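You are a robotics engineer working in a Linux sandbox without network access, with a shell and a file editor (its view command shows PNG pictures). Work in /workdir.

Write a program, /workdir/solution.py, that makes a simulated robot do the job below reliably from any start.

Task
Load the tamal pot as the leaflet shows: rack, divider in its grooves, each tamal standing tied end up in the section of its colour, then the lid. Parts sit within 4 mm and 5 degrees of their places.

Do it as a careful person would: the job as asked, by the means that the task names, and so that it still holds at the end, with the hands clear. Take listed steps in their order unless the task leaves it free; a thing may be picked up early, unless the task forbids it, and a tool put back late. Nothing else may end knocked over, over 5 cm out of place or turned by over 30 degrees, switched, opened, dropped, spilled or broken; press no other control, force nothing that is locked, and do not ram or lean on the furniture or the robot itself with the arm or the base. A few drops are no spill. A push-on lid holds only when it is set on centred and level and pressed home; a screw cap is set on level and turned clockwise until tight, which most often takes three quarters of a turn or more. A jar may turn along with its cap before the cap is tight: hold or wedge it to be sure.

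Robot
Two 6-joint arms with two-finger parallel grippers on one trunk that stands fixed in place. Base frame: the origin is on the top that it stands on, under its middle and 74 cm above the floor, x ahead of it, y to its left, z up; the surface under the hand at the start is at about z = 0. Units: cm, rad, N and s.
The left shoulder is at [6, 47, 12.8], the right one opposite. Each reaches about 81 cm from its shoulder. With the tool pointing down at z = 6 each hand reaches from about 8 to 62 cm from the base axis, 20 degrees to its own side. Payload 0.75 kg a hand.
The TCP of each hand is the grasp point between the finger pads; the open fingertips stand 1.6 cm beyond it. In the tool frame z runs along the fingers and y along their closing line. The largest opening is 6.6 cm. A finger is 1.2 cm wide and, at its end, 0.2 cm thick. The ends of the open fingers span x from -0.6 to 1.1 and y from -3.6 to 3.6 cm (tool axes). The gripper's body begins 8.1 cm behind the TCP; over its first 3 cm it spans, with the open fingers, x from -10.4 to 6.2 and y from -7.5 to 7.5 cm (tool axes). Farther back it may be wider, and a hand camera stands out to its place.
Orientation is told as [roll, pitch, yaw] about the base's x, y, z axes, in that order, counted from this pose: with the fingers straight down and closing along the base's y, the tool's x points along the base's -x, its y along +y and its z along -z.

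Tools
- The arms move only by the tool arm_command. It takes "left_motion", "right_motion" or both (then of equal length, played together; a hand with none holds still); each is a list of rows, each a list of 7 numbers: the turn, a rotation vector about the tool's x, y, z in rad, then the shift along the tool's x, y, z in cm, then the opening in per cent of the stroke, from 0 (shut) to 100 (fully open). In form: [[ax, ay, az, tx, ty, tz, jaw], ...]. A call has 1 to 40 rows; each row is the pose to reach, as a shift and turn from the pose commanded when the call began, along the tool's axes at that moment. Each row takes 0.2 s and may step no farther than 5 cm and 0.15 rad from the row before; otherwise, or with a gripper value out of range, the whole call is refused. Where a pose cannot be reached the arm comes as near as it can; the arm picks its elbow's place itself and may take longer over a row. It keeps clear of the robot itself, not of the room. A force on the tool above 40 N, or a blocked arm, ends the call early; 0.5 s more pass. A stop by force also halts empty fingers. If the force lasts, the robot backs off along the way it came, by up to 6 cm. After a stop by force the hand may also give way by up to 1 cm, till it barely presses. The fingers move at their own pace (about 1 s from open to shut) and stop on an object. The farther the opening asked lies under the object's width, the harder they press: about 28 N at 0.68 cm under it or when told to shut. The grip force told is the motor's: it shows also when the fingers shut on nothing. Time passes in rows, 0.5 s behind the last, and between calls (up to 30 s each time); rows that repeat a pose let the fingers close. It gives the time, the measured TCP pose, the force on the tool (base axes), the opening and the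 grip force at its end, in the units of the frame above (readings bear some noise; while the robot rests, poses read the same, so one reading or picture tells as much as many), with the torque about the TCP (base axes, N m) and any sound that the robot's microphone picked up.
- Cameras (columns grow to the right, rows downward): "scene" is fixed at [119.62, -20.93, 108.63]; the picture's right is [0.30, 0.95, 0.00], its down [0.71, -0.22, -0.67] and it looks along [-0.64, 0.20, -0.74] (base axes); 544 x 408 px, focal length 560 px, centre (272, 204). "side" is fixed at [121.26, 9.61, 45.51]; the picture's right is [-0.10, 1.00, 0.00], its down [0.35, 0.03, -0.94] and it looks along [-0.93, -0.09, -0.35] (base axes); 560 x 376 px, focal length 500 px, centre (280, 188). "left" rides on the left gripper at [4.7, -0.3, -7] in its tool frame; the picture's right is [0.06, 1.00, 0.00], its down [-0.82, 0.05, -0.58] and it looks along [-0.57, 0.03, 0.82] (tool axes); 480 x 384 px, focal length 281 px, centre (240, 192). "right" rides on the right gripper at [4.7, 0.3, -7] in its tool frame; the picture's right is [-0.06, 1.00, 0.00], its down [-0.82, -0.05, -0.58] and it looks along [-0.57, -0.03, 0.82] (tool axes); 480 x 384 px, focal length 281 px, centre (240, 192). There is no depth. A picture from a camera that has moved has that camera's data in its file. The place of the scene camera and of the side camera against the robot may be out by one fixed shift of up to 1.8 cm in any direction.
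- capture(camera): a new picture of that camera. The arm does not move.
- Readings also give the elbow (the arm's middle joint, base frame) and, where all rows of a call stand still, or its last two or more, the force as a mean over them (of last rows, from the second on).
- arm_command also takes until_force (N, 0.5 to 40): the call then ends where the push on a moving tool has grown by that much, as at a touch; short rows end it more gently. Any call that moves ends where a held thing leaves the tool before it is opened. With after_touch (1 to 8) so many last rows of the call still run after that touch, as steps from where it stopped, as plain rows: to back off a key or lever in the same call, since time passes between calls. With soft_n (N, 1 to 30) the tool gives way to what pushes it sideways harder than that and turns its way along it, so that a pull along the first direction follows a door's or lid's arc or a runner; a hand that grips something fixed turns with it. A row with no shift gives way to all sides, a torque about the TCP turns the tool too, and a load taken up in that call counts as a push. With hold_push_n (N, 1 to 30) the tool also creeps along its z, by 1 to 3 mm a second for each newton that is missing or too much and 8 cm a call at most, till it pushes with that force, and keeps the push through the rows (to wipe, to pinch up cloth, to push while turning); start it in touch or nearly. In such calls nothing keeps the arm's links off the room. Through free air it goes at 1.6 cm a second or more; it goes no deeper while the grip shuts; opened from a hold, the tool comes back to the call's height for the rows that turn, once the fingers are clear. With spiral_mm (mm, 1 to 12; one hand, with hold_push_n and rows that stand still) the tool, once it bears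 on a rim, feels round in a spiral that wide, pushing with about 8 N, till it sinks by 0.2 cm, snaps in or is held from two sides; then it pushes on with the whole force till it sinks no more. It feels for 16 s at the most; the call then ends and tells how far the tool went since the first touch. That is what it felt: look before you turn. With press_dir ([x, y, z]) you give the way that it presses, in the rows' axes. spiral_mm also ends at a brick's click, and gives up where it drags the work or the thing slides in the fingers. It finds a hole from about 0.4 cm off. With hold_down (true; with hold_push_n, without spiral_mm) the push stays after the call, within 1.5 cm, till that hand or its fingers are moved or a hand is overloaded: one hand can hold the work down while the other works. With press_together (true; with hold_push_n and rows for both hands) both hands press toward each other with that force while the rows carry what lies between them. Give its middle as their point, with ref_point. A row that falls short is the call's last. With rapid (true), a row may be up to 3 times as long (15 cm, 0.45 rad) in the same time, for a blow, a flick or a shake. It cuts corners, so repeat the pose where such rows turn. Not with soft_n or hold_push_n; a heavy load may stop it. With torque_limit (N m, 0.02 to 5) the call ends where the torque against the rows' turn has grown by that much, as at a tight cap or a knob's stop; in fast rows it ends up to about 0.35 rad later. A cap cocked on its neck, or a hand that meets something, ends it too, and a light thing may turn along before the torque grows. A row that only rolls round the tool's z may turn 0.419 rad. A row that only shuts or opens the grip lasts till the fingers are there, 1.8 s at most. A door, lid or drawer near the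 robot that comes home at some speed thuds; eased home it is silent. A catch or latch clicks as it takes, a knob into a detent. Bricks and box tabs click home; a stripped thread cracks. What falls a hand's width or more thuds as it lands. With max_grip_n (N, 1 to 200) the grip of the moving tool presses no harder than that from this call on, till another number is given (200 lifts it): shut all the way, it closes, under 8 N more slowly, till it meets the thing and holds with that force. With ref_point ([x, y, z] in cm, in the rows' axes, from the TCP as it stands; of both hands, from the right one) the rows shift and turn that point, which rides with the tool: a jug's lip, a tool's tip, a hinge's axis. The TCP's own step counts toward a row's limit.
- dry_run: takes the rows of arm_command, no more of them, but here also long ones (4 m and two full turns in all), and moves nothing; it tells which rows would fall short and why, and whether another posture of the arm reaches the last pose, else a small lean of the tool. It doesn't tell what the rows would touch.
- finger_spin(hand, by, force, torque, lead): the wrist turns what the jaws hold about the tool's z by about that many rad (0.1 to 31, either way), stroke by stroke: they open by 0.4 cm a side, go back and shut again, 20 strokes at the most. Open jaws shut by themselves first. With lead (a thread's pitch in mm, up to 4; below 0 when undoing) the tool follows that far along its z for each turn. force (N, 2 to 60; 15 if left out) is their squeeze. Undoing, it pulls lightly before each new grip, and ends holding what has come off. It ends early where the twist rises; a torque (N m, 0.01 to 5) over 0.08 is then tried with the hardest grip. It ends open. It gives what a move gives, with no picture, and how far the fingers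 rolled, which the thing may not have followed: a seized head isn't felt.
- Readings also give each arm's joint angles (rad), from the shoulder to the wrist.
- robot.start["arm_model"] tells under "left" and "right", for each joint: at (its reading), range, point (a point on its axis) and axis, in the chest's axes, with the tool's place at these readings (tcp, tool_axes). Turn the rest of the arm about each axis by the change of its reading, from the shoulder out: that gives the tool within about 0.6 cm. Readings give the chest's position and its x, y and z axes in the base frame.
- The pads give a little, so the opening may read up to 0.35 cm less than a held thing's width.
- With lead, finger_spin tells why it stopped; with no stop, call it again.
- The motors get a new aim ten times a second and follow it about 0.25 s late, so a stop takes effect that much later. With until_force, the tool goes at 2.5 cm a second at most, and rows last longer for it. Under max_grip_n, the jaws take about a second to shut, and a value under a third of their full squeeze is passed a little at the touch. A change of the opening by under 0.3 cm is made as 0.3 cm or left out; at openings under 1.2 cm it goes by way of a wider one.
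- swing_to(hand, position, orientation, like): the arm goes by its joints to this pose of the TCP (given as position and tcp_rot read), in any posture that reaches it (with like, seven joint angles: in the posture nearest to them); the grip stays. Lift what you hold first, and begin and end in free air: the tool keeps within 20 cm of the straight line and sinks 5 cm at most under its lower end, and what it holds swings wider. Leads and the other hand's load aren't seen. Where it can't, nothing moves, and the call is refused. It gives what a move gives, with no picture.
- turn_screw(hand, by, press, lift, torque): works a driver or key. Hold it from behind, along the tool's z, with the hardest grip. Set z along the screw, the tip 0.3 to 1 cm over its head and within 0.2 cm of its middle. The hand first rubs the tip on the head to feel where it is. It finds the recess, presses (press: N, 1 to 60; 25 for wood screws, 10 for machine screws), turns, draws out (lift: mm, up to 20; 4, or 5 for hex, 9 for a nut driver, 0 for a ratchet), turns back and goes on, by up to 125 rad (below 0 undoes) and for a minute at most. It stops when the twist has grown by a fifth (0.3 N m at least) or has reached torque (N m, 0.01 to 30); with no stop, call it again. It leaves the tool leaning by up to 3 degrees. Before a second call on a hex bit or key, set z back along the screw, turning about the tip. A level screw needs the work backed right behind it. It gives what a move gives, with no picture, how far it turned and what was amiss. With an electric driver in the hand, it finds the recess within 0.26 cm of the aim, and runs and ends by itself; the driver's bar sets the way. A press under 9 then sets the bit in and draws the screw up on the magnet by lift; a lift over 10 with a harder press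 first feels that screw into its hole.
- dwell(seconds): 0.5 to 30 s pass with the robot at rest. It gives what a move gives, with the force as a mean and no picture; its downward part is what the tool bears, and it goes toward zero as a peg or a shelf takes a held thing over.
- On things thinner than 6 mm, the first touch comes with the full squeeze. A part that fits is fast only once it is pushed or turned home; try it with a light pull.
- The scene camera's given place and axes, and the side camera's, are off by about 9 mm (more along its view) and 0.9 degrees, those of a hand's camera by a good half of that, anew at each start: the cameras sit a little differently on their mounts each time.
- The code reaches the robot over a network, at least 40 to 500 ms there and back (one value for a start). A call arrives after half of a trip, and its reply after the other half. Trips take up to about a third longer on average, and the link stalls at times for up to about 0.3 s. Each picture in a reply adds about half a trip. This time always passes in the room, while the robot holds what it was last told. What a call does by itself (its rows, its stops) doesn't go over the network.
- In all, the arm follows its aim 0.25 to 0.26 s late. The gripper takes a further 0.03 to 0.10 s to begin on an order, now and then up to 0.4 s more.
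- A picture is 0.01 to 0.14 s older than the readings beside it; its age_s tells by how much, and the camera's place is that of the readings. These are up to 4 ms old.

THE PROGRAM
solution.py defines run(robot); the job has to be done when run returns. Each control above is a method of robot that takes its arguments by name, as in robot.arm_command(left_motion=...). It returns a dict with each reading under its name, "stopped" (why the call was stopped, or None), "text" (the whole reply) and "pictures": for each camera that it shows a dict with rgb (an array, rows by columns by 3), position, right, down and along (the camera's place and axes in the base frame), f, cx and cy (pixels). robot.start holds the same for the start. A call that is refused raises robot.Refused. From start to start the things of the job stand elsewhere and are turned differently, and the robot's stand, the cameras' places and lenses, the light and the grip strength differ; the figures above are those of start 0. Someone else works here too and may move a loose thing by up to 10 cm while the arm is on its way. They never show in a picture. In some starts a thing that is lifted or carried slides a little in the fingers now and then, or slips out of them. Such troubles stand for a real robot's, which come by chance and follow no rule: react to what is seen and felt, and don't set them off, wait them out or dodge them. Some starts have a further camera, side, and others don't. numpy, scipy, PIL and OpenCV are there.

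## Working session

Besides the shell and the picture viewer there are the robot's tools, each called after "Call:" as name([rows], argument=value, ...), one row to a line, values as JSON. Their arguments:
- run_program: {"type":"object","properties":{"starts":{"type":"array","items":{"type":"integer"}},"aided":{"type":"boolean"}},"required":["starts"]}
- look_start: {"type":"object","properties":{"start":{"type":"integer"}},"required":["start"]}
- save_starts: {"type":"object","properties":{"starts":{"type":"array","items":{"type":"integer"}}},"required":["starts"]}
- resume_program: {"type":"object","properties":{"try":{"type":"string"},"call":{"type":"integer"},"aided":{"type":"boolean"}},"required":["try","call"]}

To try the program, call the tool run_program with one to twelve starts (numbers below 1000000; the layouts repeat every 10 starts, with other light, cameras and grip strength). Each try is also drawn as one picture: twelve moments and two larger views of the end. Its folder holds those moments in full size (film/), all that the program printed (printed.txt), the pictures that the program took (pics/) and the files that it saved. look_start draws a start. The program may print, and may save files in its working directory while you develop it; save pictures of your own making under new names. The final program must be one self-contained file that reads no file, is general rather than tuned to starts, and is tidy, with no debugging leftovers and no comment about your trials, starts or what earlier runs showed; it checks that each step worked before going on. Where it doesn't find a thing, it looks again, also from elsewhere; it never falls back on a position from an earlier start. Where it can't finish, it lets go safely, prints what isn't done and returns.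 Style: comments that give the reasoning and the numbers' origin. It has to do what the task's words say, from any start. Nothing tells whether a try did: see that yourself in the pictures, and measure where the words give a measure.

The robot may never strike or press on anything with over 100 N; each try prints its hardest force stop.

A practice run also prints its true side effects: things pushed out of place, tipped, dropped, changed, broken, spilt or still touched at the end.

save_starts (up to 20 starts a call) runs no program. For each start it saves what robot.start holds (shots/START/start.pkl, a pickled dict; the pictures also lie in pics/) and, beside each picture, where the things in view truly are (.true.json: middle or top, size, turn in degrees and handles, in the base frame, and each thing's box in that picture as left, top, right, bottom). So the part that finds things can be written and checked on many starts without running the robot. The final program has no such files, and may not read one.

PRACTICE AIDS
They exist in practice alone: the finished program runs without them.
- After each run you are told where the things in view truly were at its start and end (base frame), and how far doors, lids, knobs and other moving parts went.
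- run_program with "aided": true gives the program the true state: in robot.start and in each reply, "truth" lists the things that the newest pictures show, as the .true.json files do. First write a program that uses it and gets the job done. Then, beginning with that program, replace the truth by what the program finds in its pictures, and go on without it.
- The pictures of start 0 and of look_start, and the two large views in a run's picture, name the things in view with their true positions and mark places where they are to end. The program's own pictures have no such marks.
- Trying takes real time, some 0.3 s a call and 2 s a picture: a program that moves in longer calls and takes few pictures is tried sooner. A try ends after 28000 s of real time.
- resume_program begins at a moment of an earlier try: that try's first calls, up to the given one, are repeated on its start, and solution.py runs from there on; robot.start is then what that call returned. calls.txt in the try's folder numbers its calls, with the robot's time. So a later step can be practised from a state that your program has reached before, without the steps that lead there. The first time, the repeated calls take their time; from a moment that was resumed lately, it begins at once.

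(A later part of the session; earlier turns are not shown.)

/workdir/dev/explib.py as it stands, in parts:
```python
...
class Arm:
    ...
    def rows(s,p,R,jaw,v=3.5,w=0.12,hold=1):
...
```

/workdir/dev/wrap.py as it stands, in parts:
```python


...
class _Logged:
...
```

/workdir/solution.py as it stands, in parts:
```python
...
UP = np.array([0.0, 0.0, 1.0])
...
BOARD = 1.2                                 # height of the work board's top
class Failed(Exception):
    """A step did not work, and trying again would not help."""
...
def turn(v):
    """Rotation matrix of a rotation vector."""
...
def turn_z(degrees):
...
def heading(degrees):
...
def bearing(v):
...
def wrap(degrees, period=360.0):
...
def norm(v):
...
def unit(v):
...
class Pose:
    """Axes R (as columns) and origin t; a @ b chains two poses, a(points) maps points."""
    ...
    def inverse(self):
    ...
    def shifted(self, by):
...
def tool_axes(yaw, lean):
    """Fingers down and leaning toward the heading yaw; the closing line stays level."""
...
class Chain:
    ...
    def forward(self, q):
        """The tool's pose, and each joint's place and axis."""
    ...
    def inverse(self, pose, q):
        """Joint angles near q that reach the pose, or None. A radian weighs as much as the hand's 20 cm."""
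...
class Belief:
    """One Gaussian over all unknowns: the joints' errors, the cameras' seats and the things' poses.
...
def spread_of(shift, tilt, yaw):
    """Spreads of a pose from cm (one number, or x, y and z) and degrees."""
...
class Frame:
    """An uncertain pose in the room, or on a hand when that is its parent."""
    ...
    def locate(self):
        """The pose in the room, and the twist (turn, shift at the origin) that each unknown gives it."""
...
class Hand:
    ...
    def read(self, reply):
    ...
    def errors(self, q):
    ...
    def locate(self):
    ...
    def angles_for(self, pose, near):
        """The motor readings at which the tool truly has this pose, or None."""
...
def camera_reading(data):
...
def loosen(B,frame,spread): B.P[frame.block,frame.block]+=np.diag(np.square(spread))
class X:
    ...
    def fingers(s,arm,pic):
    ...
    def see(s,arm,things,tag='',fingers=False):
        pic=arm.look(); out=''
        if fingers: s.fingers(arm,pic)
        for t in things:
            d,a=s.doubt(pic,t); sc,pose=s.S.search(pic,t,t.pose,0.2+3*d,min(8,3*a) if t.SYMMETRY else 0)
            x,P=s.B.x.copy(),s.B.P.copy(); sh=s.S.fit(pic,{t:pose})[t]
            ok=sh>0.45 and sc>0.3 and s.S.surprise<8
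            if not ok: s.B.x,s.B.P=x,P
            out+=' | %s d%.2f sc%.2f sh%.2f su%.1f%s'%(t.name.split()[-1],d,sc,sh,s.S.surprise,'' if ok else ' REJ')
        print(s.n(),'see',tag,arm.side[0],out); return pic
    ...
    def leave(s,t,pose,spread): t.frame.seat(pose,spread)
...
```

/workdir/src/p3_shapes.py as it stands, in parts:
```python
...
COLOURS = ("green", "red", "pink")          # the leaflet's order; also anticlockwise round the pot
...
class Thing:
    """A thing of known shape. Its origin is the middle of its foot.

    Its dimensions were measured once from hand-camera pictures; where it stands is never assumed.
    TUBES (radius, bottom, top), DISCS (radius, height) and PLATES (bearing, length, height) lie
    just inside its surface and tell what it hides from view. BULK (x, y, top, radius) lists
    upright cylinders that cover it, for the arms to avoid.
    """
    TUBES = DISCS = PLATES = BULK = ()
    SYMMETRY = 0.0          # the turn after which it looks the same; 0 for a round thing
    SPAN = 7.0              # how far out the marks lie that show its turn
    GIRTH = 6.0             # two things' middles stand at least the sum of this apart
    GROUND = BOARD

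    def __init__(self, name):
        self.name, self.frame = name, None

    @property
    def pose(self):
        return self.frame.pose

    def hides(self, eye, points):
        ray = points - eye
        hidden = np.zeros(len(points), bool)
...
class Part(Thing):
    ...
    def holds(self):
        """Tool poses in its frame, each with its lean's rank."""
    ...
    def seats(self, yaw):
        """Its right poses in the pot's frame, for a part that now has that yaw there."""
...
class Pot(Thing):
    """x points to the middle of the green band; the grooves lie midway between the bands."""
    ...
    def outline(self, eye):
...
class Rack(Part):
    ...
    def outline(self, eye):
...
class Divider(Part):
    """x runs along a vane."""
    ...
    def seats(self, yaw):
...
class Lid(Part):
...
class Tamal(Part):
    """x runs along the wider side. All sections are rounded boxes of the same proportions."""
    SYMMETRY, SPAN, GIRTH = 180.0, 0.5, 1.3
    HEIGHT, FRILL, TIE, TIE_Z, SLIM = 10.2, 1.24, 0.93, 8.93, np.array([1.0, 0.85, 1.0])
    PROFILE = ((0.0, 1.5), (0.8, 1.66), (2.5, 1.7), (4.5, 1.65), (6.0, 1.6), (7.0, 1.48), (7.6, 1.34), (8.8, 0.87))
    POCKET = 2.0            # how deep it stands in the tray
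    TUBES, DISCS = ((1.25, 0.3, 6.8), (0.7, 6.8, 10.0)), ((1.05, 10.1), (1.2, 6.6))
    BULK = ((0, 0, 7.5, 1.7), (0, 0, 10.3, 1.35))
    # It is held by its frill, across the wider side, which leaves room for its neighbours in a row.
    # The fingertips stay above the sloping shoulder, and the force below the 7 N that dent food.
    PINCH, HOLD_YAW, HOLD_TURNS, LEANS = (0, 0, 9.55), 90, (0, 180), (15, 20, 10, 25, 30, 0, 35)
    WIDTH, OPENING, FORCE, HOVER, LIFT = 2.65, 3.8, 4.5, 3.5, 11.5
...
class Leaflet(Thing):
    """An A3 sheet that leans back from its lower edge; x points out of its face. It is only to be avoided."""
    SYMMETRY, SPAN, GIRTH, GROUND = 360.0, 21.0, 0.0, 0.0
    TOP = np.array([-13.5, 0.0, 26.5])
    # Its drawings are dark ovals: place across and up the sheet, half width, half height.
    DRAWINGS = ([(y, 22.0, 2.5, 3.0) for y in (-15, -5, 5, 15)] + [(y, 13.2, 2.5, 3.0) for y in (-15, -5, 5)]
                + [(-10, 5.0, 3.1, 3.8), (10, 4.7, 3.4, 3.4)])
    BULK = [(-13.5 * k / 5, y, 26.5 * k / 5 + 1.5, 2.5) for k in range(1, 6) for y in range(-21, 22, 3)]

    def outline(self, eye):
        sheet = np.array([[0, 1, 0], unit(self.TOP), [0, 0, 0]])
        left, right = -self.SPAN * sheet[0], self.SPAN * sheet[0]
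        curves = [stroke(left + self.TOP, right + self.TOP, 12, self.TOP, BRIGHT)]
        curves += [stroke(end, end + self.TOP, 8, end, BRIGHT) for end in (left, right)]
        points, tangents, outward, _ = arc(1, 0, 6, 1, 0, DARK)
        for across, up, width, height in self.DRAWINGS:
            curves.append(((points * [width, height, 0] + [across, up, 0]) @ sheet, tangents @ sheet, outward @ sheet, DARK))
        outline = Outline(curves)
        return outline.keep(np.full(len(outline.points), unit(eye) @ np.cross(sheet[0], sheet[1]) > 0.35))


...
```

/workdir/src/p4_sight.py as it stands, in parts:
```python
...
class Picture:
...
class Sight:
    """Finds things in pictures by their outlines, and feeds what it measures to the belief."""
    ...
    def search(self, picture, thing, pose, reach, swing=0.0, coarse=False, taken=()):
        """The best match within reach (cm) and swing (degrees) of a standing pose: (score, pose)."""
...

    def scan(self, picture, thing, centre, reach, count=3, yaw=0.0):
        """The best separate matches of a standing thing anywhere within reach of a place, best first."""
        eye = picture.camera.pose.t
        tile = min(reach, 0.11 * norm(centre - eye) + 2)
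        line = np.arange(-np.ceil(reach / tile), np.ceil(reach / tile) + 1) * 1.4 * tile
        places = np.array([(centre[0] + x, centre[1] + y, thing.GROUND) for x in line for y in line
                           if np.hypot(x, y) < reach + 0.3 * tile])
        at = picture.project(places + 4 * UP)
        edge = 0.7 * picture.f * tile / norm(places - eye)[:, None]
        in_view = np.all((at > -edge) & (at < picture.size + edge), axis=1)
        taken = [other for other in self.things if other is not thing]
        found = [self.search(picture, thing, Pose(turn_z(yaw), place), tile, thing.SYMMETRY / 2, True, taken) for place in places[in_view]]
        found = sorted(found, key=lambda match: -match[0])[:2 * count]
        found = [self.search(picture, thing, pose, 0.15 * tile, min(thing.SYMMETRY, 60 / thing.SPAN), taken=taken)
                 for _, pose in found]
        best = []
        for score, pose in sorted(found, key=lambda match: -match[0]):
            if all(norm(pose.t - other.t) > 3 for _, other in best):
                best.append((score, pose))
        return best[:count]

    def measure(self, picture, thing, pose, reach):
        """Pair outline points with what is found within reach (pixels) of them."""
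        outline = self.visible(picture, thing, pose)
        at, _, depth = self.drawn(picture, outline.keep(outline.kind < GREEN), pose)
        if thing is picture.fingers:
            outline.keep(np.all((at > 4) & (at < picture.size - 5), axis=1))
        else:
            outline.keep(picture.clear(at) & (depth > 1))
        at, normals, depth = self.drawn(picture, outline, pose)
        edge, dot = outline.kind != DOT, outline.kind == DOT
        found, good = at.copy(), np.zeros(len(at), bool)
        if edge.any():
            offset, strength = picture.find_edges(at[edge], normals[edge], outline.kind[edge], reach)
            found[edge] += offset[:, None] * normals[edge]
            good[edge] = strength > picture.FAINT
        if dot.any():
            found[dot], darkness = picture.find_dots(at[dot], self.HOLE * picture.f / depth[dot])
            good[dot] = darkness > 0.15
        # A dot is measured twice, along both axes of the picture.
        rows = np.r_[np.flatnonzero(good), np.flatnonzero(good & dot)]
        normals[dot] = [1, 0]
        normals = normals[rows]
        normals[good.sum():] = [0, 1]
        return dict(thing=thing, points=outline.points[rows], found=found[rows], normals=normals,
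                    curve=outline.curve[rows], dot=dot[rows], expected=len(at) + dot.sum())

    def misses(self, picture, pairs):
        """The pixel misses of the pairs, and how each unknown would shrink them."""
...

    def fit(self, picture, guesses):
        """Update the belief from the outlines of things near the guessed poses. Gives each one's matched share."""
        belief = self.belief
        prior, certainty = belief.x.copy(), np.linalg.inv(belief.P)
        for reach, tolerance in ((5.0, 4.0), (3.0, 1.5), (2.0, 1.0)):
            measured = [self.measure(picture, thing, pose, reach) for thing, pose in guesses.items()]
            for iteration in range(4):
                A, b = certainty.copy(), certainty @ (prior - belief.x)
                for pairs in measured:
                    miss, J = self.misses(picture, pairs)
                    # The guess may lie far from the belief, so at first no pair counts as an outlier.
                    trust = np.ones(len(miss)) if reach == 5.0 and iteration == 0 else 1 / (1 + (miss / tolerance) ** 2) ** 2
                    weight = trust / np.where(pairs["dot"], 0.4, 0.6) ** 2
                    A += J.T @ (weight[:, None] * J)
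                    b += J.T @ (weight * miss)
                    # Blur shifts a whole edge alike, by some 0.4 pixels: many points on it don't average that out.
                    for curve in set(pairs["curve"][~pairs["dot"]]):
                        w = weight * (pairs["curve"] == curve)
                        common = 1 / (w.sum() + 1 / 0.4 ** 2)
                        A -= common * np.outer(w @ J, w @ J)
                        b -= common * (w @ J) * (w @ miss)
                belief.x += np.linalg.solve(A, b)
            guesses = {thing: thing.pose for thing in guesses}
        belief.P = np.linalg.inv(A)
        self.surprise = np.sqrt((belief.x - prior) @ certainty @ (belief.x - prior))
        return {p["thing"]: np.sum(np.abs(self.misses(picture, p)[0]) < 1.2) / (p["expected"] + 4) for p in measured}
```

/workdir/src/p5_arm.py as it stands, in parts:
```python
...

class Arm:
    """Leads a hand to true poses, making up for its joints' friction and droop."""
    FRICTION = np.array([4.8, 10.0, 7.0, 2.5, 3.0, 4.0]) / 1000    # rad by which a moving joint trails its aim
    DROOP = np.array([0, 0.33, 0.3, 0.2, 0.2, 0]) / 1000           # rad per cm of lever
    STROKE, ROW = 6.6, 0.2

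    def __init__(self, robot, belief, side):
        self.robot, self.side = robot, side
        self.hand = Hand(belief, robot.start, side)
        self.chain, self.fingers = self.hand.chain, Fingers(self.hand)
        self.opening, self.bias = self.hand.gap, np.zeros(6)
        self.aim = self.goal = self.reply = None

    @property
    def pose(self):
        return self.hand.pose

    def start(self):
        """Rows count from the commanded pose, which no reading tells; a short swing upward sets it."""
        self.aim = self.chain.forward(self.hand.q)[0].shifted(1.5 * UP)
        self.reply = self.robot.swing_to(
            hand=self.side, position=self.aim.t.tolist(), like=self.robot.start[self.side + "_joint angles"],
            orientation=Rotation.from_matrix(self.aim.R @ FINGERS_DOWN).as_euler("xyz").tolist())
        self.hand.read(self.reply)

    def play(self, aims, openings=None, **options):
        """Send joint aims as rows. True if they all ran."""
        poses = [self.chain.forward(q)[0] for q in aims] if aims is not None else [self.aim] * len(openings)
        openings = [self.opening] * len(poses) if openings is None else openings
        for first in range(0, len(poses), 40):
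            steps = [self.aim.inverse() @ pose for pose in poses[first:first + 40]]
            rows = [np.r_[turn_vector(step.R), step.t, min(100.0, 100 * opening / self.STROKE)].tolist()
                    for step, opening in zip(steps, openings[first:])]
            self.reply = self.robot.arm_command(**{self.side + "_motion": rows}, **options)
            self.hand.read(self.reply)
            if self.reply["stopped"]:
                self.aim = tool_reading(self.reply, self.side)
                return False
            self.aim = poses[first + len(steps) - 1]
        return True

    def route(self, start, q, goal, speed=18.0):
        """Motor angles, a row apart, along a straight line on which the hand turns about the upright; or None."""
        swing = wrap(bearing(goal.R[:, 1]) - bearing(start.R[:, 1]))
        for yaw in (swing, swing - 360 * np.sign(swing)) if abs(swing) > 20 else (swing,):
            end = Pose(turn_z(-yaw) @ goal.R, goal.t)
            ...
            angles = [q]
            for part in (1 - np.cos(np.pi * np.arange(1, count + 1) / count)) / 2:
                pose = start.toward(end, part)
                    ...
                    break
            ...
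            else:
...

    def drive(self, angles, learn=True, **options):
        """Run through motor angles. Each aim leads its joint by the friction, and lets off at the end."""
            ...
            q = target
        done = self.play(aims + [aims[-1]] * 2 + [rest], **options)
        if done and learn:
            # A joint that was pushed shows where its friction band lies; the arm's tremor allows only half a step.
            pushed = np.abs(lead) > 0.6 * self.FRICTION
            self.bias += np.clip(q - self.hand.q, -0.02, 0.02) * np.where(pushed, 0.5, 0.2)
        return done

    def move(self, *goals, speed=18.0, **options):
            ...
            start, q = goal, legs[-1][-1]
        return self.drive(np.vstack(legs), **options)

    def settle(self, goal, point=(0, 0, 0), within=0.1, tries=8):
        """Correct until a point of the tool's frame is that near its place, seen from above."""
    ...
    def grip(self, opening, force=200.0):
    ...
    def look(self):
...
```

```bash
cd /workdir && python - <<'E'
s=open('src/p5_arm.py').read()
s=s.replace('''    STROKE, ROW = 6.6, 0.2
''','''    STROKE, ROW = 6.6, 0.2
    # Balls (x, y, z, radius) in the tool's frame that cover a finger, with y from its gripping face,
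    # and the rest of the hand: rail, camera, bracket and motors.
    FINGER = np.array([(0.45, 0.2, 1.0, 0.6), (0.3, 0.7, -0.6, 1.1), (0.3, 1.6, -3.2, 2.0), (0, 2.4, -6.0, 2.8)])
    PALM = np.array([(0, -5.5, -9.8, 2.3), (0, 0, -10.0, 3.0), (0, 5.5, -9.8, 2.3), (4.6, 0, -8.3, 1.8),
                     (-7.6, 0, -10.3, 3.0), (-4.0, 0, -12.0, 3.0), (0, 0, -14.5, 3.6)])
''')
s=s.replace('''    def start(self):''','''    def balls(self, q, gap):
        """Balls that cover the whole arm at these motor angles."""
        tool, joints, _ = self.chain.forward(q + self.hand.errors(q))
        finger = self.FINGER + [0, gap / 2, 0, 0]
        hand = np.vstack([finger, finger * [1, -1, 1, 1], self.PALM])
        links = np.vstack([np.linspace(joints[1], joints[2], 8), np.linspace(joints[2], joints[4], 8)[1:]])
        return np.vstack([np.c_[tool(hand[:, :3]), hand[:, 3]], np.c_[links, np.full(len(links), 3.4)]])

    def slack(self, pose):
        """How far the arm is from full stretch."""
        return self.chain.length - norm(pose(self.chain.wrist) - self.chain.shoulder)

    def reach(self, pose):
        """Motor angles for a pose, with the elbow up and the wrist bent down; or None."""
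        if self.slack(pose) < 0.5:
            return None
        waist = -bearing(pose(self.chain.wrist) - self.chain.shoulder)
        roll = np.clip(wrap(waist + bearing(pose.R[:, 1]) - 90), -165, 165)
        return self.hand.angles_for(pose, np.radians([waist, 0, 80, 0, 85, roll]))

    def start(self):''')
s=s.replace('''    def drive(self,''','''    def swing(self, q, goal):
        """Motor angles, a row apart, that take each joint straight to its goal; or None."""
        end = self.reach(goal)
        if end is None:
            return None
        count = int(np.ceil(np.abs(end - q) @ [1.6, 1.6, 1.2, 1, 1, 1] / 0.085)) + 1
        return q + (end - q) * eased(count)[:, None]

    def drive(self,''')
s=s.replace("for part in (1 - np.cos(np.pi * np.arange(1, count + 1) / count)) / 2:","for part in eased(count):")
s=s.replace('''class Arm:''','''def eased(count):
    """Steps from just above 0 to 1 that start and stop gently."""
    return (1 - np.cos(np.pi * np.arange(1, count + 1) / count)) / 2


class Arm:''')
s=s.replace('''        self.aim = self.goal = self.reply = None
''','''        self.aim = self.reply = self.load = None
''')
s=s.replace('''        """Send joint aims as rows. True if they all ran."""''','''        """Send joint aims as rows; with none, only the fingers move."""''')
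s=s.replace('''                return False
            self.aim = poses[first + len(steps) - 1]
        return True
''','''                raise Failed(f"the {self.side} arm was {self.reply['stopped'].split(';')[0]}")
            self.aim = poses[first + len(steps) - 1]
''')
s=s.replace('''        done = self.play(aims + [aims[-1]] * 2 + [rest], **options)
        if done and learn:''','''        self.play(aims + [aims[-1]] * 2 + [rest], **options)
        if learn:''').replace('''0.5, 0.2)
        return done
''','''0.5, 0.2)
''').replace("        return self.drive(np.vstack(legs), **options)","        self.drive(np.vstack(legs), **options)")
open('src/p5_arm.py','w').write(s)
E
cat > src/p6_plan.py <<'E'


# ---------------------------------------------------------------- where the arms may go

class Planner:
    """Chooses grips, viewpoints and ways by how much room they leave."""
    TRUNK = np.array([(0, 0, 9, 6.0), (-1, 0, 35, 3.5), (-5, 0, 99, 3.5)])    # upright cylinders, like a thing's BULK

    def __init__(self, things, arms):
        self.things, self.arms = things, arms

    def surroundings(self, arm, ignore=None, other_arm=True):
        """The cylinders (x, y, top, radius) and balls (x, y, z, radius) that an arm must avoid."""
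        carried = [each.load for each in self.arms]
        cylinders = [self.TRUNK]
        for thing in self.things:
            if thing is not ignore and thing not in carried:
                bulk = np.array(thing.BULK)
                cylinders.append(np.c_[thing.pose(bulk[:, :3]), bulk[:, 3]])
        other = self.arms[arm is self.arms[0]]
        return np.vstack(cylinders), other.balls(other.hand.q, other.hand.gap) if other_arm else np.zeros((0, 4))

    @staticmethod
    def room(arm, q, gap, surroundings, load=None):
        """The free distance round each ball of the arm and each disc under its load."""
        cylinders, others = surroundings
        balls = arm.balls(q, gap)
        parts = np.c_[balls, np.zeros(len(balls))]
        if load:
            bulk = np.array(load.BULK)
            pose = arm.chain.forward(q + arm.hand.errors(q))[0] @ load.frame.local
            parts = np.vstack([parts, np.c_[pose(bulk[:, :3] * [1, 1, 0]), np.zeros(len(bulk)), bulk[:, 3]]])
        beside = norm(parts[:, None, :2] - cylinders[:, :2]) - cylinders[:, 3] - parts[:, 4:]
        above = parts[:, 2:3] - cylinders[:, 2]
        free = np.minimum(np.maximum(beside, above), 0) + np.hypot(np.maximum(beside, 0), np.maximum(above, 0))
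        # The other arm's true place is less sure than a thing's, and the robot itself wants a berth there.
        between = norm(parts[:, None, :3] - others[:, :3]) - others[:, 3] - parts[:, 4:] - 2.0
        return np.c_[free, between, parts[:, 2] - BOARD].min(axis=1) - parts[:, 3]

    def risk(self, arm, pose, gap, surroundings):
        """Grows as a pose comes near things, full stretch or a joint's end; infinite if it can't be taken."""
        q = arm.reach(pose)
        if q is None:
            return np.inf
        room = self.room(arm, q, gap, surroundings)
        ends = np.minimum(q - arm.chain.low, arm.chain.high - q)
        if room.min() < 0 or ends.min() < 0.02:
            return np.inf
        return np.exp(-room).sum() + 3 * np.exp(-arm.slack(pose)) + 3 * np.exp(-ends / 0.07).sum()

    def stance(self, part, pot):
        """The best way to carry a part: (risk, arm, the tool's pose on the part, the part's in the pot)."""
        best = (np.inf, None, None, None)
        start, vessel = part.pose, pot.pose
        yaw = (vessel.inverse() @ start).yaw
        for arm in self.arms:
            around = self.surroundings(arm, part, other_arm=False)
            for hold, rank in part.holds():
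                pick = start @ hold
                fetching = 0.1 * rank + self.risk(arm, pick, part.OPENING, around)
                if fetching < best[0]:
                    fetching += self.risk(arm, pick.shifted(max(part.HOVER, part.LIFT) * UP), part.OPENING, around)
                for seat in part.seats(yaw):
                    risk = fetching + abs(wrap(seat.yaw - yaw)) / 90 * isinstance(part, (Rack, Lid))
                    for rise in (part.ENTRY - part.REST, 0):
                        if risk < best[0]:
                            risk += self.risk(arm, (vessel @ seat @ hold).shifted(rise * UP), part.OPENING, around)
                    if risk < best[0]:
                        best = (risk, arm, hold, seat)
        return best

    def viewpoint(self, arm, target, distance, lean=0, aside=0, keep_off=None):
        """A pose from which the hand's camera sees the target just above the fingertips, or None.

        The hand leans about that much, and heads that far aside of straight away from its shoulder.
        It keeps off the given balls instead of the other arm's present ones.
        """
        cylinders, others = self.surroundings(arm)
        around = cylinders, others if keep_off is None else keep_off
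        best, mount = (np.inf, None), arm.hand.mount
        for turned, leaning, farther in itertools.product(range(-75, 76, 15), range(-10, 51, 10), (0, 4, 8, -4)):
            cost = abs(turned - aside) / 45 + abs(leaning - lean) / 25 + abs(farther) / 8
            if cost < best[0]:
                R = tool_axes(bearing(target - arm.chain.shoulder) + turned, leaning)
                pose = Pose(R, target - R @ (mount.t + (distance + farther) * mount.R @ unit(np.array([0, -0.15, 1]))))
                # Looking needs no close quarters, and the arm may not be calibrated yet.
                grown = [a + [0, 0, 1.5 * (a is cylinders), 1.5] for a in around]
                cost += self.risk(arm, pose, arm.STROKE, grown)
                if cost < best[0]:
                    best = (cost, pose)
        return best[1]

    def way(self, arm, goal, speed):
        """Motor angles for the shortest way to a pose that leaves 2 cm, or else the roomiest one."""
        start, around, gap = arm.pose, self.surroundings(arm), max(arm.hand.gap, arm.opening)
        best = (-np.inf, None)
        for rise, pull, bend in [(None, 0, 0)] + list(itertools.product((0, 4, 9, 15), (0, 7, 14, -7), (0, 1))):
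            stops = [goal]
            if rise is not None:
                # Up, across and down; a hand near full stretch has to draw in as it rises.
                top = max(start.t[2], goal.t[2]) + rise
                stops = [self.raised(arm, end, top, pull) for end in (start, goal)] + stops
            if any(stop is None for stop in stops) or (bend and arm.load):
                continue
            here, legs = start, [arm.hand.q[None]]
            for i, stop in enumerate(stops):
                leg = arm.swing(legs[-1][-1], stop) if bend and i == 1 else arm.route(here, legs[-1][-1], stop, speed)
                if leg is None:
                    break
                here = stop
                legs.append(leg)
            else:
                angles = np.vstack(legs)
                room = np.array([self.room(arm, q, gap, around, arm.load) for q in angles])
                # No part needs more room on the way than it has at an end.
                spare = (room - np.minimum(2.0, np.minimum(room[0], room[-1]) - 0.3)).min()
                if spare >= 0:
                    return angles[1:]
                if room.min() > min(0.5, room[0].min()) - 0.2 and spare > best[0]:
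                    best = (spare, angles[1:])
        if best[1] is None:
            raise Failed(f"the {arm.side} arm finds no free way")
        return best[1]

    @staticmethod
    def raised(arm, pose, top, pull):
        """That pose at another height, drawn toward the shoulder by pull at least and as far as its reach demands."""
        inward = unit((arm.chain.shoulder - pose.t) * [1, 1, 0])
        for more in range(0, 21, 2):
            stop = pose.shifted((top - pose.t[2]) * UP + (pull + more) * inward)
            if arm.slack(stop) > min(1.5, arm.slack(pose)) - 0.01:
                return stop
        return None
E
cat > src/p7_job.py <<'E'


# ---------------------------------------------------------------- the job

class Job:
    WORK_AREA = (np.array([30.0, 0.0, 0.0]), 55.0)      # middle and radius of all that either arm reaches

    def __init__(self, robot):
        self.robot, self.belief, self.things = robot, Belief(), []
        self.arms = [Arm(robot, self.belief, side) for side in ("left", "right")]
        self.sight, self.planner = Sight(self.belief, self.things, self.arms), Planner(self.things, self.arms)
        self.cameras = {name: Frame(self.belief, camera_reading(data), spread_of(1.5, 0.8, 0.8))
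                        for name, data in robot.start["pictures"].items() if name in ("scene", "side")}
        self.pot, self.leaflet = Pot("pot"), Leaflet("leaflet")
        self.rack, self.divider, self.lid = Rack("rack"), Divider("divider"), Lid("lid")
        self.tamales = [Tamal(colour) for colour in COLOURS for _ in range(3)]
        self.done, self.calibrated = [], []

    # ------------------------------------------------------------ seeing

    def fixed_picture(self, name):
        return Picture(self.robot.capture(camera=name)["pictures"][name], self.cameras[name])

    def put(self, thing, pose, spread, parent=None):
        """Believe that a thing has this pose in the room; from now on it moves with the parent."""
        local = parent.pose.inverse() @ pose if parent else pose
        if thing.frame is None:
            thing.frame = Frame(self.belief, local, spread, parent)
        thing.frame.seat(local, spread, parent)
        if thing not in self.things:
            self.things.append(thing)

    def doubt(self, picture, thing):
        """How far (cm) and by what turn (degrees) a thing may lie from where the picture should show it."""
        pose, twists = thing.frame.locate()
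        twists = twists - picture.camera.locate()[1]
        shifts = twists[3:] + np.cross(twists[:3].T, pose.t + 6 * UP).T
        P = self.belief.P
        return np.sqrt(np.linalg.eigvalsh(shifts @ P @ shifts.T)[-1]), np.degrees(np.sqrt(twists[2] @ P @ twists[2]))

    def accept(self, picture, thing, pose):
        """Fit a thing near a pose; the belief keeps the result only if it is a good and plausible match."""
        before = self.belief.x.copy(), self.belief.P.copy()
        share, surprise = self.sight.fit(picture, thing, pose)
        note(thing.name, 'sh%.2f su%.1f' % (share, surprise), '' if share > thing.SHARE and surprise < 7 else 'REJ')  #D
        if share > thing.SHARE and surprise < 7:
            return True
        self.belief.x, self.belief.P = before
        return False

    def see(self, picture, thing):
        """Refine a standing thing's pose. False if the picture doesn't show it where it is believed to be."""
        shift, swing = self.doubt(picture, thing)
        score, pose = self.sight.search(picture, thing, thing.pose, 0.2 + 3 * shift, min(8, 3 * swing, thing.SYMMETRY))
        note('|see d%.2f sc%.2f' % (shift, score))  #D
        return score > thing.SCORE and self.accept(picture, thing, pose)

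    def discover(self, picture, thing, centre, reach):
        """Look for a standing thing anywhere within reach of a place."""
        yaw = thing.pose.yaw if thing.frame else 0.0
        for score, pose in self.sight.scan(picture, thing, centre, reach, yaw):
            note('|disc', thing.name, 'sc%.2f' % score, pose.t[:2])  #D
            if score < thing.SCORE + 0.1:
                break
            before = (thing.pose, thing.frame.parent) if thing in self.things else None
            self.put(thing, pose, spread_of([4, 4, 0.03], 0.1, 10 if thing.SYMMETRY else 0.1))
            if self.accept(picture, thing, pose):
                return True
            if before:
                self.put(thing, before[0], spread_of([0.5, 0.5, 0.03], 0.1, 2), before[1])
            else:
                self.things.remove(thing)
        return False

    def see_load(self, arm, pictures):
        """Find how the load lies in the fingers, in which it may have slid and swung about the closing line."""
        part, tool = arm.load, arm.pose
        steps = np.arange(-1.2, 1.21, 0.1)
        shifts = np.array([(x, 0, z) for x in steps for z in steps]) @ tool.R.T
        pad = tool(part.PAD)
        poses = [Pose(t=pad) @ Pose(turn(tool.R[:, 1] * angle)) @ Pose(t=-pad) @ part.pose
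                 for angle in np.radians(np.arange(-14, 14.1, 1.0))]
        table = np.array([sum(self.sight.scores(picture, part, pose, shifts, 1) for picture in pictures) for pose in poses])
        # Of matches that are nearly as good, the one that has moved least.
        moved = norm(shifts) + 0.15 * np.abs(np.arange(-14, 14.1, 1.0))[:, None]
        i, j = np.unravel_index((table * (1 - 0.08 * moved)).argmax(), table.shape)
        note('|load sc%.2f ang%d' % (table[i, j] / len(pictures), i - 14), tool.R.T @ shifts[j])  #D
        if table[i, j] / len(pictures) < part.SCORE:
            return False
        slide, swing = 0.06 + moved[i, j] / 2, np.radians(0.6 + 3 * moved[i, j])
        part.frame.loosen([slide, 0.02, slide, 0.003, swing, 0.003])
        guess, seen = tool.inverse() @ poses[i].shifted(shifts[j]), False
        for picture in pictures:
            seen |= self.accept(picture, part, part.pose if seen else arm.pose @ guess)
        return seen

    def calibrate(self, arm, picture):
        """Find the camera's seat from where it shows the fingers."""
        steps = np.arange(-1.2, 1.21, 0.1)
        shifts = np.array(list(itertools.product(steps, repeat=3)))
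        scores = self.sight.scores(picture, arm.fingers, arm.pose, shifts, 1)
        if self.accept(picture, arm.fingers, arm.pose.shifted(shifts[scores > 0.97 * scores.max()].mean(axis=0))):
            self.calibrated.append(arm)

    def view(self, arm, target, distance=26.0, lean=0, aside=0, keep_off=None):
        """Bring a hand's camera to bear on a point, and take a picture."""
        pose = self.planner.viewpoint(arm, target, distance, lean, aside, keep_off)
        if pose is None:
            raise Failed(f"the {arm.side} camera can't be brought to bear")
        arm.opening = arm.STROKE
        self.travel(arm, pose)
        picture = arm.look()
        if arm not in self.calibrated:
            self.calibrate(arm, picture)
        return picture

    def nearest_arm(self, place):
        return min(self.arms, key=lambda arm: norm(place - arm.chain.shoulder))

    def other(self, arm):
        return self.arms[arm is self.arms[0]]

    def leads(self, thing):
        """Places to look for a thing: where it was, where the fixed cameras show its like, then all over."""
        if thing in self.things:
            yield thing.pose.t
        for name in self.cameras:
            for _, pose in self.sight.scan(self.fixed_picture(name), thing, *self.WORK_AREA)[:2]:
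                yield pose.t
        for x, y in itertools.product((20, 42), (-28, 0, 28)):
            yield np.array([x, y, BOARD])

    def find(self, thing):
        """Make sure of a standing thing's pose with a hand's camera."""
        for place in self.leads(thing):
            arm = self.nearest_arm(place)
            for aside in (0, 40):
                try:
                    picture = self.view(arm, place + 4 * UP, aside=aside)
                except Failed:
                    continue
                if (thing in self.things and self.see(picture, thing)) or self.discover(picture, thing, place, 15):
                    return picture
        raise Failed(f"the {thing.name} is nowhere to be seen")

    # ------------------------------------------------------------ getting to know the place

    def survey(self):
        """Find all things roughly from afar, then calibrate each arm on the pot and count the tamales."""
        pictures = [Picture(self.robot.start["pictures"][name], camera) for name, camera in self.cameras.items()]
        for thing in (self.pot, self.rack, self.divider, self.lid, self.leaflet):
            any(self.discover(picture, thing, *self.WORK_AREA) for picture in pictures)
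        for arm in self.arms:
            arm.start()
        self.find(self.pot)
        for arm in sorted(self.arms, key=lambda arm: norm(self.pot.pose.t - arm.pose.t)):
            for distance, lean, aside in ((24, 0, 0), (30, 20, 35), (32, 30, -10)):
                self.see(self.view(arm, self.pot.pose.t + 9 * UP, distance, lean, aside), self.pot)
        if len(self.calibrated) < 2:
            raise Failed("a hand's camera doesn't show its fingers")
        self.count_tamales()

    def count_tamales(self):
        missing = list(self.tamales)
        while missing:
            first = max(missing, key=lambda tamal: tamal.colour == "red")     # red is the surest from afar
            self.find(first)
            for aside in (-25, 25):
                known = [tamal for tamal in self.tamales if tamal in self.things]
                centre = np.mean([tamal.pose.t for tamal in known], axis=0)
                picture = self.view(self.nearest_arm(centre), centre + 5 * UP, aside=aside)
                for tamal in self.tamales:
                    if not (tamal in known and self.see(picture, tamal)):
                        self.discover(picture, tamal, centre, 15)
            missing = [tamal for tamal in self.tamales if tamal not in self.things]
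        # The tray's rows give the tamales' turn more exactly than their nearly round outlines, which
        # only tell the wider side from the narrower.
        steps = np.array([a.pose.t - b.pose.t for a, b in itertools.combinations(self.tamales, 2)])
        steps = steps[norm(steps) < 1.25 * np.sort(norm(steps))[5]]
        row = np.degrees(np.angle(np.sum((steps[:, 0] + 1j * steps[:, 1]) ** 4))) / 4
        yaw = max((row, row + 90), key=lambda yaw: sum(
            self.sight.search(picture, tamal, Pose(turn_z(yaw), tamal.pose.t), 0.2)[0] for tamal in self.tamales))
        note('|yaw', yaw)  #D
        for tamal in self.tamales:
            self.put(tamal, Pose(turn_z(yaw), tamal.pose.t), spread_of([0.4, 0.4, 0.03], 0.3, 1.5))
        for tamal in self.tamales:
            self.see(picture, tamal)

    # ------------------------------------------------------------ handling

    def travel(self, arm, goal):
        arm.drive(self.planner.way(arm, goal, 12.0 if arm.load else 20.0))

    def post_watcher(self, arm, part, hold, seat):
        """A load hides the pot from its own hand's camera, so the other hand watches from the side."""
        poses = [(self.pot.pose @ seat @ hold).shifted(rise * UP) for rise in (0, part.ENTRY - part.REST)]
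        poses += [(part.pose @ hold).shifted(rise * UP) for rise in (0, part.LIFT)]
        angles = [q for q in map(arm.reach, poses) if q is not None] + [arm.hand.q]
        keep_off = np.vstack([arm.balls(q, part.OPENING) for q in angles] + [(*self.pot.pose([0, 0, 19]), 9)])
        watcher = self.other(arm)
        self.see(self.view(watcher, self.pot.pose.t + 12 * UP, 30, 30, 0, keep_off), self.pot)

    def pick(self, arm, part, hold):
        """Close on a part and lift it. It is looked at again at each step, since it may have been moved."""
        arm.opening = part.OPENING
        self.travel(arm, (part.pose @ hold).shifted(part.HOVER * UP))
        for speed in (6.0, None):
            if not self.see(arm.look(), part):
                raise Failed(f"the {part.name} is no longer where it was")
            if speed:
                arm.settle((part.pose @ hold).shifted(part.HOVER * UP), part.PAD, 0.25)
                arm.move(part.pose @ hold, speed=speed)
        arm.settle(part.pose @ hold, part.PAD, 0.13, 5)
        gap = arm.grip(0.0, part.FORCE)
        note('|gap', gap)  #D
        if abs(gap - part.WIDTH) > 0.1 + 0.12 * part.WIDTH:
            raise Failed(f"the fingers didn't close on the {part.name}")
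        self.put(part, part.pose, spread_of(0.15, 1.5, 1.5), arm.hand)
        arm.load = part
        arm.move(arm.pose.shifted(part.LIFT * UP), speed=7.0)
        part.in_tray = False

    def watch(self, arm):
        """Look at the load and the pot from both hands. Gives the load's pose in the pot's frame."""
        pictures = [self.other(arm).look(), arm.look()]
        self.pot.frame.loosen(spread_of([0.03, 0.03, 0], 0, 0.2))
        for picture in pictures:
            self.see(picture, self.pot)
        if not self.see_load(arm, pictures):
            raise Failed(f"the {arm.load.name} isn't seen in the fingers")
        pose = self.pot.pose.inverse() @ arm.load.pose
        note('|at', pose.t, 'tilt', np.degrees(pose.R[:2, 2]), 'yaw %.1f' % pose.yaw, arm.reply[arm.side + '_force'])  #D
        return pose

    def carrying(self, arm, seat, height, shift=(0, 0, 0)):
        """The tool's pose that holds the load over its seat, with its foot at that height."""
        return self.pot.pose @ seat.shifted((height - seat.t[2]) * UP + shift) @ arm.load.frame.local.inverse()

    def sink(self, arm, seat, high, low, circle):
        """Lower the load, circling so that it finds its way past an edge before it bears on it hard."""
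        if not circle:
            arm.move(self.carrying(arm, seat, low), speed=5.0, learn=False)
            return
        count, angles = int((high - low) / 0.05), [arm.hand.q]
        for k in range(1, count + 1):
            shift = circle * min(1, k / 3, (count - k) / 3) * heading(55 * k)
            angles.append(arm.hand.angles_for(self.carrying(arm, seat, high + (low - high) * k / count, shift), angles[-1]))
            if angles[-1] is None:
                raise Failed(f"the {arm.side} arm can't reach into the pot")
        arm.drive(angles[1:], learn=False)

    def insert(self, arm, seat):
        """Lower the load to its seat in stages; where it catches, draw back, level it and begin again."""
        part = arm.load
        self.travel(arm, self.carrying(arm, seat, part.ENTRY))
        for _ in range(5):
            self.watch(arm)
            arm.settle(self.carrying(arm, seat, part.ENTRY), part.frame.local.t, 0.09)
            high = part.ENTRY
            for low, circle in part.STAGES:
                self.sink(arm, seat, high, low, circle)
                pose, high = self.watch(arm), low
                if pose.t[2] > low + 0.5 or pose.tilt > 3:
                    break
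            else:
                arm.settle(self.carrying(arm, seat, high), part.frame.local.t, 0.12, 3)
                for _ in range(3):
                    arm.move(self.carrying(arm, seat, part.REST), speed=3.0, learn=False)
                    if (self.pot.pose.inverse() @ part.pose).t[2] < part.REST + 0.15:
                        break
                pose = self.watch(arm)
                if pose.t[2] < part.REST + 0.4 and pose.tilt < 4:
                    return
            note('|CAUGHT')  #D
            arm.move(arm.pose.shifted((part.ENTRY - pose.t[2]) * UP), speed=4.0)
        raise Failed(f"the {part.name} doesn't go in")

    def let_go(self, arm, parent, height):
        """Open, and draw the fingers straight up off the load, which comes to stand at that height."""
        part, arm.load = arm.load, None
        pose = parent.pose.inverse() @ part.pose if parent else part.pose
        pose = Pose(turn_z(pose.yaw), (*pose.t[:2], height))
        self.put(part, parent.pose @ pose if parent else pose, spread_of([0.2, 0.2, 0.1], 1, 2), parent)
        arm.grip(part.OPENING)
        arm.move(arm.pose.shifted(part.HOVER * UP), speed=6.0)

    def is_home(self, arm, part):
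        seen = [self.see(picture, part) for picture in (self.other(arm).look(), arm.look())]
        pose = self.pot.pose.inverse() @ part.pose
        note('|home', pose.t, 'tilt', np.degrees(pose.R[:2, 2]), 'yaw %.1f' % pose.yaw)  #D
        return any(seen) and part.is_home(pose)

    def load(self, parts):
        """Bring one of these like parts home."""
        for part in parts:
            if not isinstance(part, Tamal):
                self.find(part)
        plans = {part: self.planner.stance(part, self.pot) for part in parts}
        part = min(plans, key=lambda part: plans[part][0])
        risk, arm, hold, seat = plans[part]
        if arm is None:
            raise Failed(f"no arm reaches the {part.name}")
        note('\n== %s risk %.1f %s yaw %.0f lean %.0f seat %.0f' % (part.name, risk, arm.side, bearing((part.pose @ hold).R[:, 1]) - 90, 180 - hold.tilt, seat.yaw), part.pose.t)  #D
        self.post_watcher(arm, part, hold, seat)
        self.pick(arm, part, hold)
        self.insert(arm, seat)
        self.let_go(arm, self.pot.frame, part.REST)
        if not self.is_home(arm, part):
            raise Failed(f"the {part.name} doesn't sit right")
        self.done.append(part)

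    def work(self):
        self.survey()
        self.load([self.rack])
        self.load([self.divider])
        for colour in COLOURS:
            batch = [tamal for tamal in self.tamales if tamal.colour == colour]
            shoulder = self.nearest_arm(batch[0].pose.t).chain.shoulder
            # From far to near, the hand never has to pass low over the row's earlier ones.
            for slot in sorted(Tamal.SLOTS, key=lambda slot: -norm(self.pot.pose(batch[0].section((*slot, 0))) - shoulder)):
                waiting = [tamal for tamal in batch if tamal not in self.done]
                for tamal in waiting:
                    tamal.slot = slot
                self.load(waiting)
        self.load([self.lid])


def run(robot):
    job = Job(robot)
    job.work()
E
python - <<'E'
s=open('/workdir/src/p4_sight.py').read()
a=s.index('    def fit(')
s=s[:a]+'''    def fit(self, picture, thing, pose):
        """Update the belief from a thing's outline near that pose.

        Gives the share of the outline that matches, and by how many spreads the belief had to move.
        """
        belief = self.belief
        prior, certainty = belief.x.copy(), np.linalg.inv(belief.P)
        for reach, tolerance in ((5.0, 4.0), (3.0, 1.5), (2.0, 1.0)):
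            pairs = self.measure(picture, thing, pose, reach)
            if len(pairs["points"]) < 12:
                return 0.0, 0.0
            for iteration in range(4):
                miss, J = self.misses(picture, pairs)
                # The guess may lie far from the belief, so at first no pair counts as an outlier.
                trust = np.ones(len(miss)) if reach == 5.0 and iteration == 0 else 1 / (1 + (miss / tolerance) ** 2) ** 2
                weight = trust / np.where(pairs["dot"], 0.4, 0.6) ** 2
                A = certainty + J.T @ (weight[:, None] * J)
                b = certainty @ (prior - belief.x) + J.T @ (weight * miss)
                # Blur shifts a whole edge alike, by some 0.4 pixels: many points on it don't average that out.
                for curve in set(pairs["curve"][~pairs["dot"]]):
                    w = weight * (pairs["curve"] == curve)
                    common = 1 / (w.sum() + 1 / 0.4 ** 2)
                    A -= common * np.outer(w @ J, w @ J)
                    b -= common * (w @ J) * (w @ miss)
                belief.x += np.linalg.solve(A, b)
            pose = thing.pose
        belief.P = np.linalg.inv(A)
        share = np.sum(np.abs(self.misses(picture, pairs)[0]) < pairs["near"]) / (pairs["expected"] + 4)
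        return share, np.sqrt((belief.x - prior) @ certainty @ (belief.x - prior))
'''
s=s.replace("curve=outline.curve[rows], dot=dot[rows], expected=len(at) + dot.sum())","curve=outline.curve[rows], dot=dot[rows], expected=len(at) + dot.sum(),\n                    near=np.maximum(1.2, thing.ROUGH * picture.f / depth[rows]))")
s=s.replace("def scan(self, picture, thing, centre, reach, count=3, yaw=0.0):","def scan(self, picture, thing, centre, reach, yaw=0.0, count=3):")
open('/workdir/src/p4_sight.py','w').write(s)
s=open('/workdir/src/p3_shapes.py').read()
s=s.replace('''    GROUND = BOARD
''','''    GROUND = BOARD
    ROUGH = 0.04            # how far its true outline strays from the one drawn here
    SCORE, SHARE = 0.3, 0.45    # the least that a true sighting reaches in the search and in the fit
''',1)
s=s.replace("    SYMMETRY, SPAN, GIRTH = 180.0, 0.5, 1.3\n","    SYMMETRY, SPAN, GIRTH, ROUGH, SCORE = 180.0, 0.5, 1.3, 0.09, 0.2\n")
s=s.replace("SYMMETRY, SPAN, GIRTH, GROUND = 360.0, 21.0, 0.0, 0.0","SYMMETRY, SPAN, GIRTH, GROUND, ROUGH, SCORE = 360.0, 21.0, 0.0, 0.0, 0.6, 0.27")
open('/workdir/src/p3_shapes.py','w').write(s)
E
cat > mk.sh <<'E'
#!/bin/sh
# mk.sh [file...]: sources + given files + logging wrapper
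cd /workdir; cat src/p[1-9]*.py "$@" dev/note.py dev/wrap.py > solution.py
E
cat > dev/note.py <<'E'

np.set_printoptions(precision=2,suppress=True,linewidth=200)
_seen=[-1]
def note(*a):
    n=len(ROBOT.log)
    if n!=_seen[0]: print('\n%d'%n,end=' '); _seen[0]=n
    print(*a,end=' ')
E
./mk.sh; python -c "import solution"
```

```text
(no output)
```

Call:
run_program(starts=[5], aided=true)

```text
start 5: the program ran to its end; ended at 258 s after 119 calls; force stops 0; side effects: ts divider is still touched; picture: runs/014_start5/film.png
truly, at the start (base frame, cm): steaming rack middle [42.8, -18.0, 7.5], turned 135.0 degrees; pot divider middle [50.2, 3.2, 5.8], turned -165.0 degrees; green tamal middle [13.4, 19.1, 6.4], turned 135.0 degrees; green tamal middle [22.6, 19.8, 6.4], turned 135.0 degrees; green tamal middle [4.2, 18.4, 6.4], turned 135.0 degrees; red tamal middle [14.1, 28.3, 6.4], turned 135.0 degrees; red tamal middle [12.7, 9.9, 6.4], turned 135.0 degrees; red tamal middle [17.7, 14.8, 6.4], turned 135.0 degrees; pink tamal middle [18.4, 24.0, 6.4], turned 135.0 degrees; pink tamal middle [9.2, 23.3, 6.4], turned 135.0 degrees; pink tamal middle [8.5, 14.1, 6.4], turned 135.0 degrees; domed lid middle [62.8, -16.8, 5.0], turned 135.0 degrees; tamal pot middle [27.9, -1.1, 7.0], turned 135.0 degrees; tamal work board middle [36.4, -0.4, 1.5], turned 135.0 degrees; leaflet middle [21.4, -27.7, 13.3], turned 140.0 degrees
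truly, at the end (base frame, cm): steaming rack middle [27.7, -0.9, 7.9], turned 135.0 degrees; pot divider middle [29.6, -0.1, 19.9], turned 135.0 degrees; green tamal middle [13.4, 19.1, 6.4], turned 135.0 degrees; green tamal middle [22.6, 19.8, 6.4], turned 135.0 degrees; green tamal middle [4.2, 18.4, 6.4], turned 135.0 degrees; red tamal middle [14.1, 28.3, 6.4], turned 135.0 degrees; red tamal middle [12.7, 9.9, 6.4], turned 135.0 degrees; red tamal middle [17.7, 14.8, 6.4], turned 135.0 degrees; pink tamal middle [18.4, 24.0, 6.4], turned 135.0 degrees; pink tamal middle [9.2, 23.3, 6.4], turned 135.0 degrees; pink tamal middle [8.5, 14.1, 6.4], turned 135.0 degrees; domed lid middle [62.8, -16.8, 5.0], turned 135.0 degrees; tamal pot middle [27.9, -1.1, 7.0], turned 135.0 degrees; tamal work board middle [36.4, -0.4, 1.5], turned 135.0 degrees; leaflet middle [21.4, -27.7, 13.3], turned 140.0 degrees
.65 pot sh0.92 su0.5  |load sc0.59 ang1 [-0.2  0.  -0. ] divider sh0.86 su0.6  divider sh0.88 su1.6  |at [-0.03  0.25 12.89] tilt [-0.25 -0.85] yaw 60.2 [-0.5, 1.1, 2.7] |CAUGHT 
82 |see d0.04 sc0.65 pot sh0.90 su0.3  |see d0.07 sc0.66 pot sh0.92 su0.5  |load sc0.57 ang0 [0. 0. 0.] divider sh0.84 su0.7  divider sh0.82 su0.9  |at [-0.02  0.24 14.05] tilt [-0.42 -1.13] yaw 60.1 [-1.8, 2.5, -2.5] 
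88 |see d0.04 sc0.64 pot sh0.85 su0.4  |see d0.12 sc0.65 pot sh0.94 su0.5  |load sc0.55 ang0 [-0.1  0.  -0. ] divider sh0.83 su1.9  divider sh0.82 su1.8  |at [ 0.14  0.42 12.87] tilt [-0.95 -0.56] yaw 60.2 [-0.8, 1.8, 3.9] |CAUGHT 
91 |see d0.04 sc0.65 pot sh0.90 su0.5  |see d0.08 sc0.66 pot sh0.93 su0.6  |load sc0.57 ang0 [0. 0. 0.] divider sh0.89 su1.3  divider sh0.88 su1.3  |at [ 0.17  0.69 13.79] tilt [-1.05 -0.76] yaw 60.1 [-1.7, 2.5, -2.4] 
99 |see d0.04 sc0.64 pot sh0.87 su0.4  |see d0.12 sc0.66 pot sh0.92 su0.4  |load sc0.58 ang0 [0. 0. 0.] divider sh0.85 su0.7  divider sh0.90 su1.0  |at [ 0.03  0.2  12.88] tilt [-0.35 -0.95] yaw 60.1 [1.4, -0.4, 1.5] |CAUGHT 
102 |see d0.04 sc0.64 pot sh0.90 su0.3  |see d0.08 sc0.66 pot sh0.94 su0.4  |load sc0.59 ang0 [0. 0. 0.] divider sh0.86 su1.1  divider sh0.90 su0.8  |at [ 0.04  0.24 14.18] tilt [-0.43 -1.29] yaw 60.2 [-1.1, 1.3, -1.9] 
111 |see d0.04 sc0.62 pot sh0.86 su0.5  |see d0.12 sc0.65 pot sh0.91 su0.5  |load sc0.56 ang0 [0. 0. 0.] divider sh0.83 su1.5  divider sh0.82 su1.2  |at [-0.05  0.33 12.89] tilt [-0.55 -1.  ] yaw 60.4 [-2.7, 3.4, -0.7] |CAUGHT 
114 |see d0.04 sc0.64 pot sh0.87 su0.3  |see d0.08 sc0.65 pot sh0.91 su0.4  |load sc0.57 ang0 [0. 0. 0.] divider sh0.85 su0.9  divider sh0.85 su1.2  |at [-0.07  0.32 13.8 ] tilt [-0.36 -0.84] yaw 60.2 [-2.8, 2.2, -2.8] 
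118 |see d0.04 sc0.64 pot sh0.88 su0.3  |see d0.10 sc0.65 pot sh0.90 su0.4  |load sc0.57 ang0 [0. 0. 0.] divider sh0.87 su1.4  divider sh0.82 su1.4  |at [-0.    0.42 12.88] tilt [-0.84 -0.83] yaw 60.2 [-0.9, 1.8, 3.5] |CAUGHT Traceback (most recent call last):
  File "solution.py", line 1533, in run
    try: _run(L)
         ~~~~^^^
  File "solution.py", line 1505, in run
    job.work()
    ~~~~~~~~^^
  File "solution.py", line 1490, in work
    self.load([self.divider])
    ~~~~~~~~~^^^^^^^^^^^^^^^^
  File "solution.py", line 1481, in load
    self.insert(arm, seat)
    ~~~~~~~~~~~^^^^^^^^^^^
  File "solution.py", line 1451, in insert
    raise Failed(f"the {part.name} doesn't go in")
<run_path>.Failed: the divider doesn't go in
calls 119 cpu 60
```

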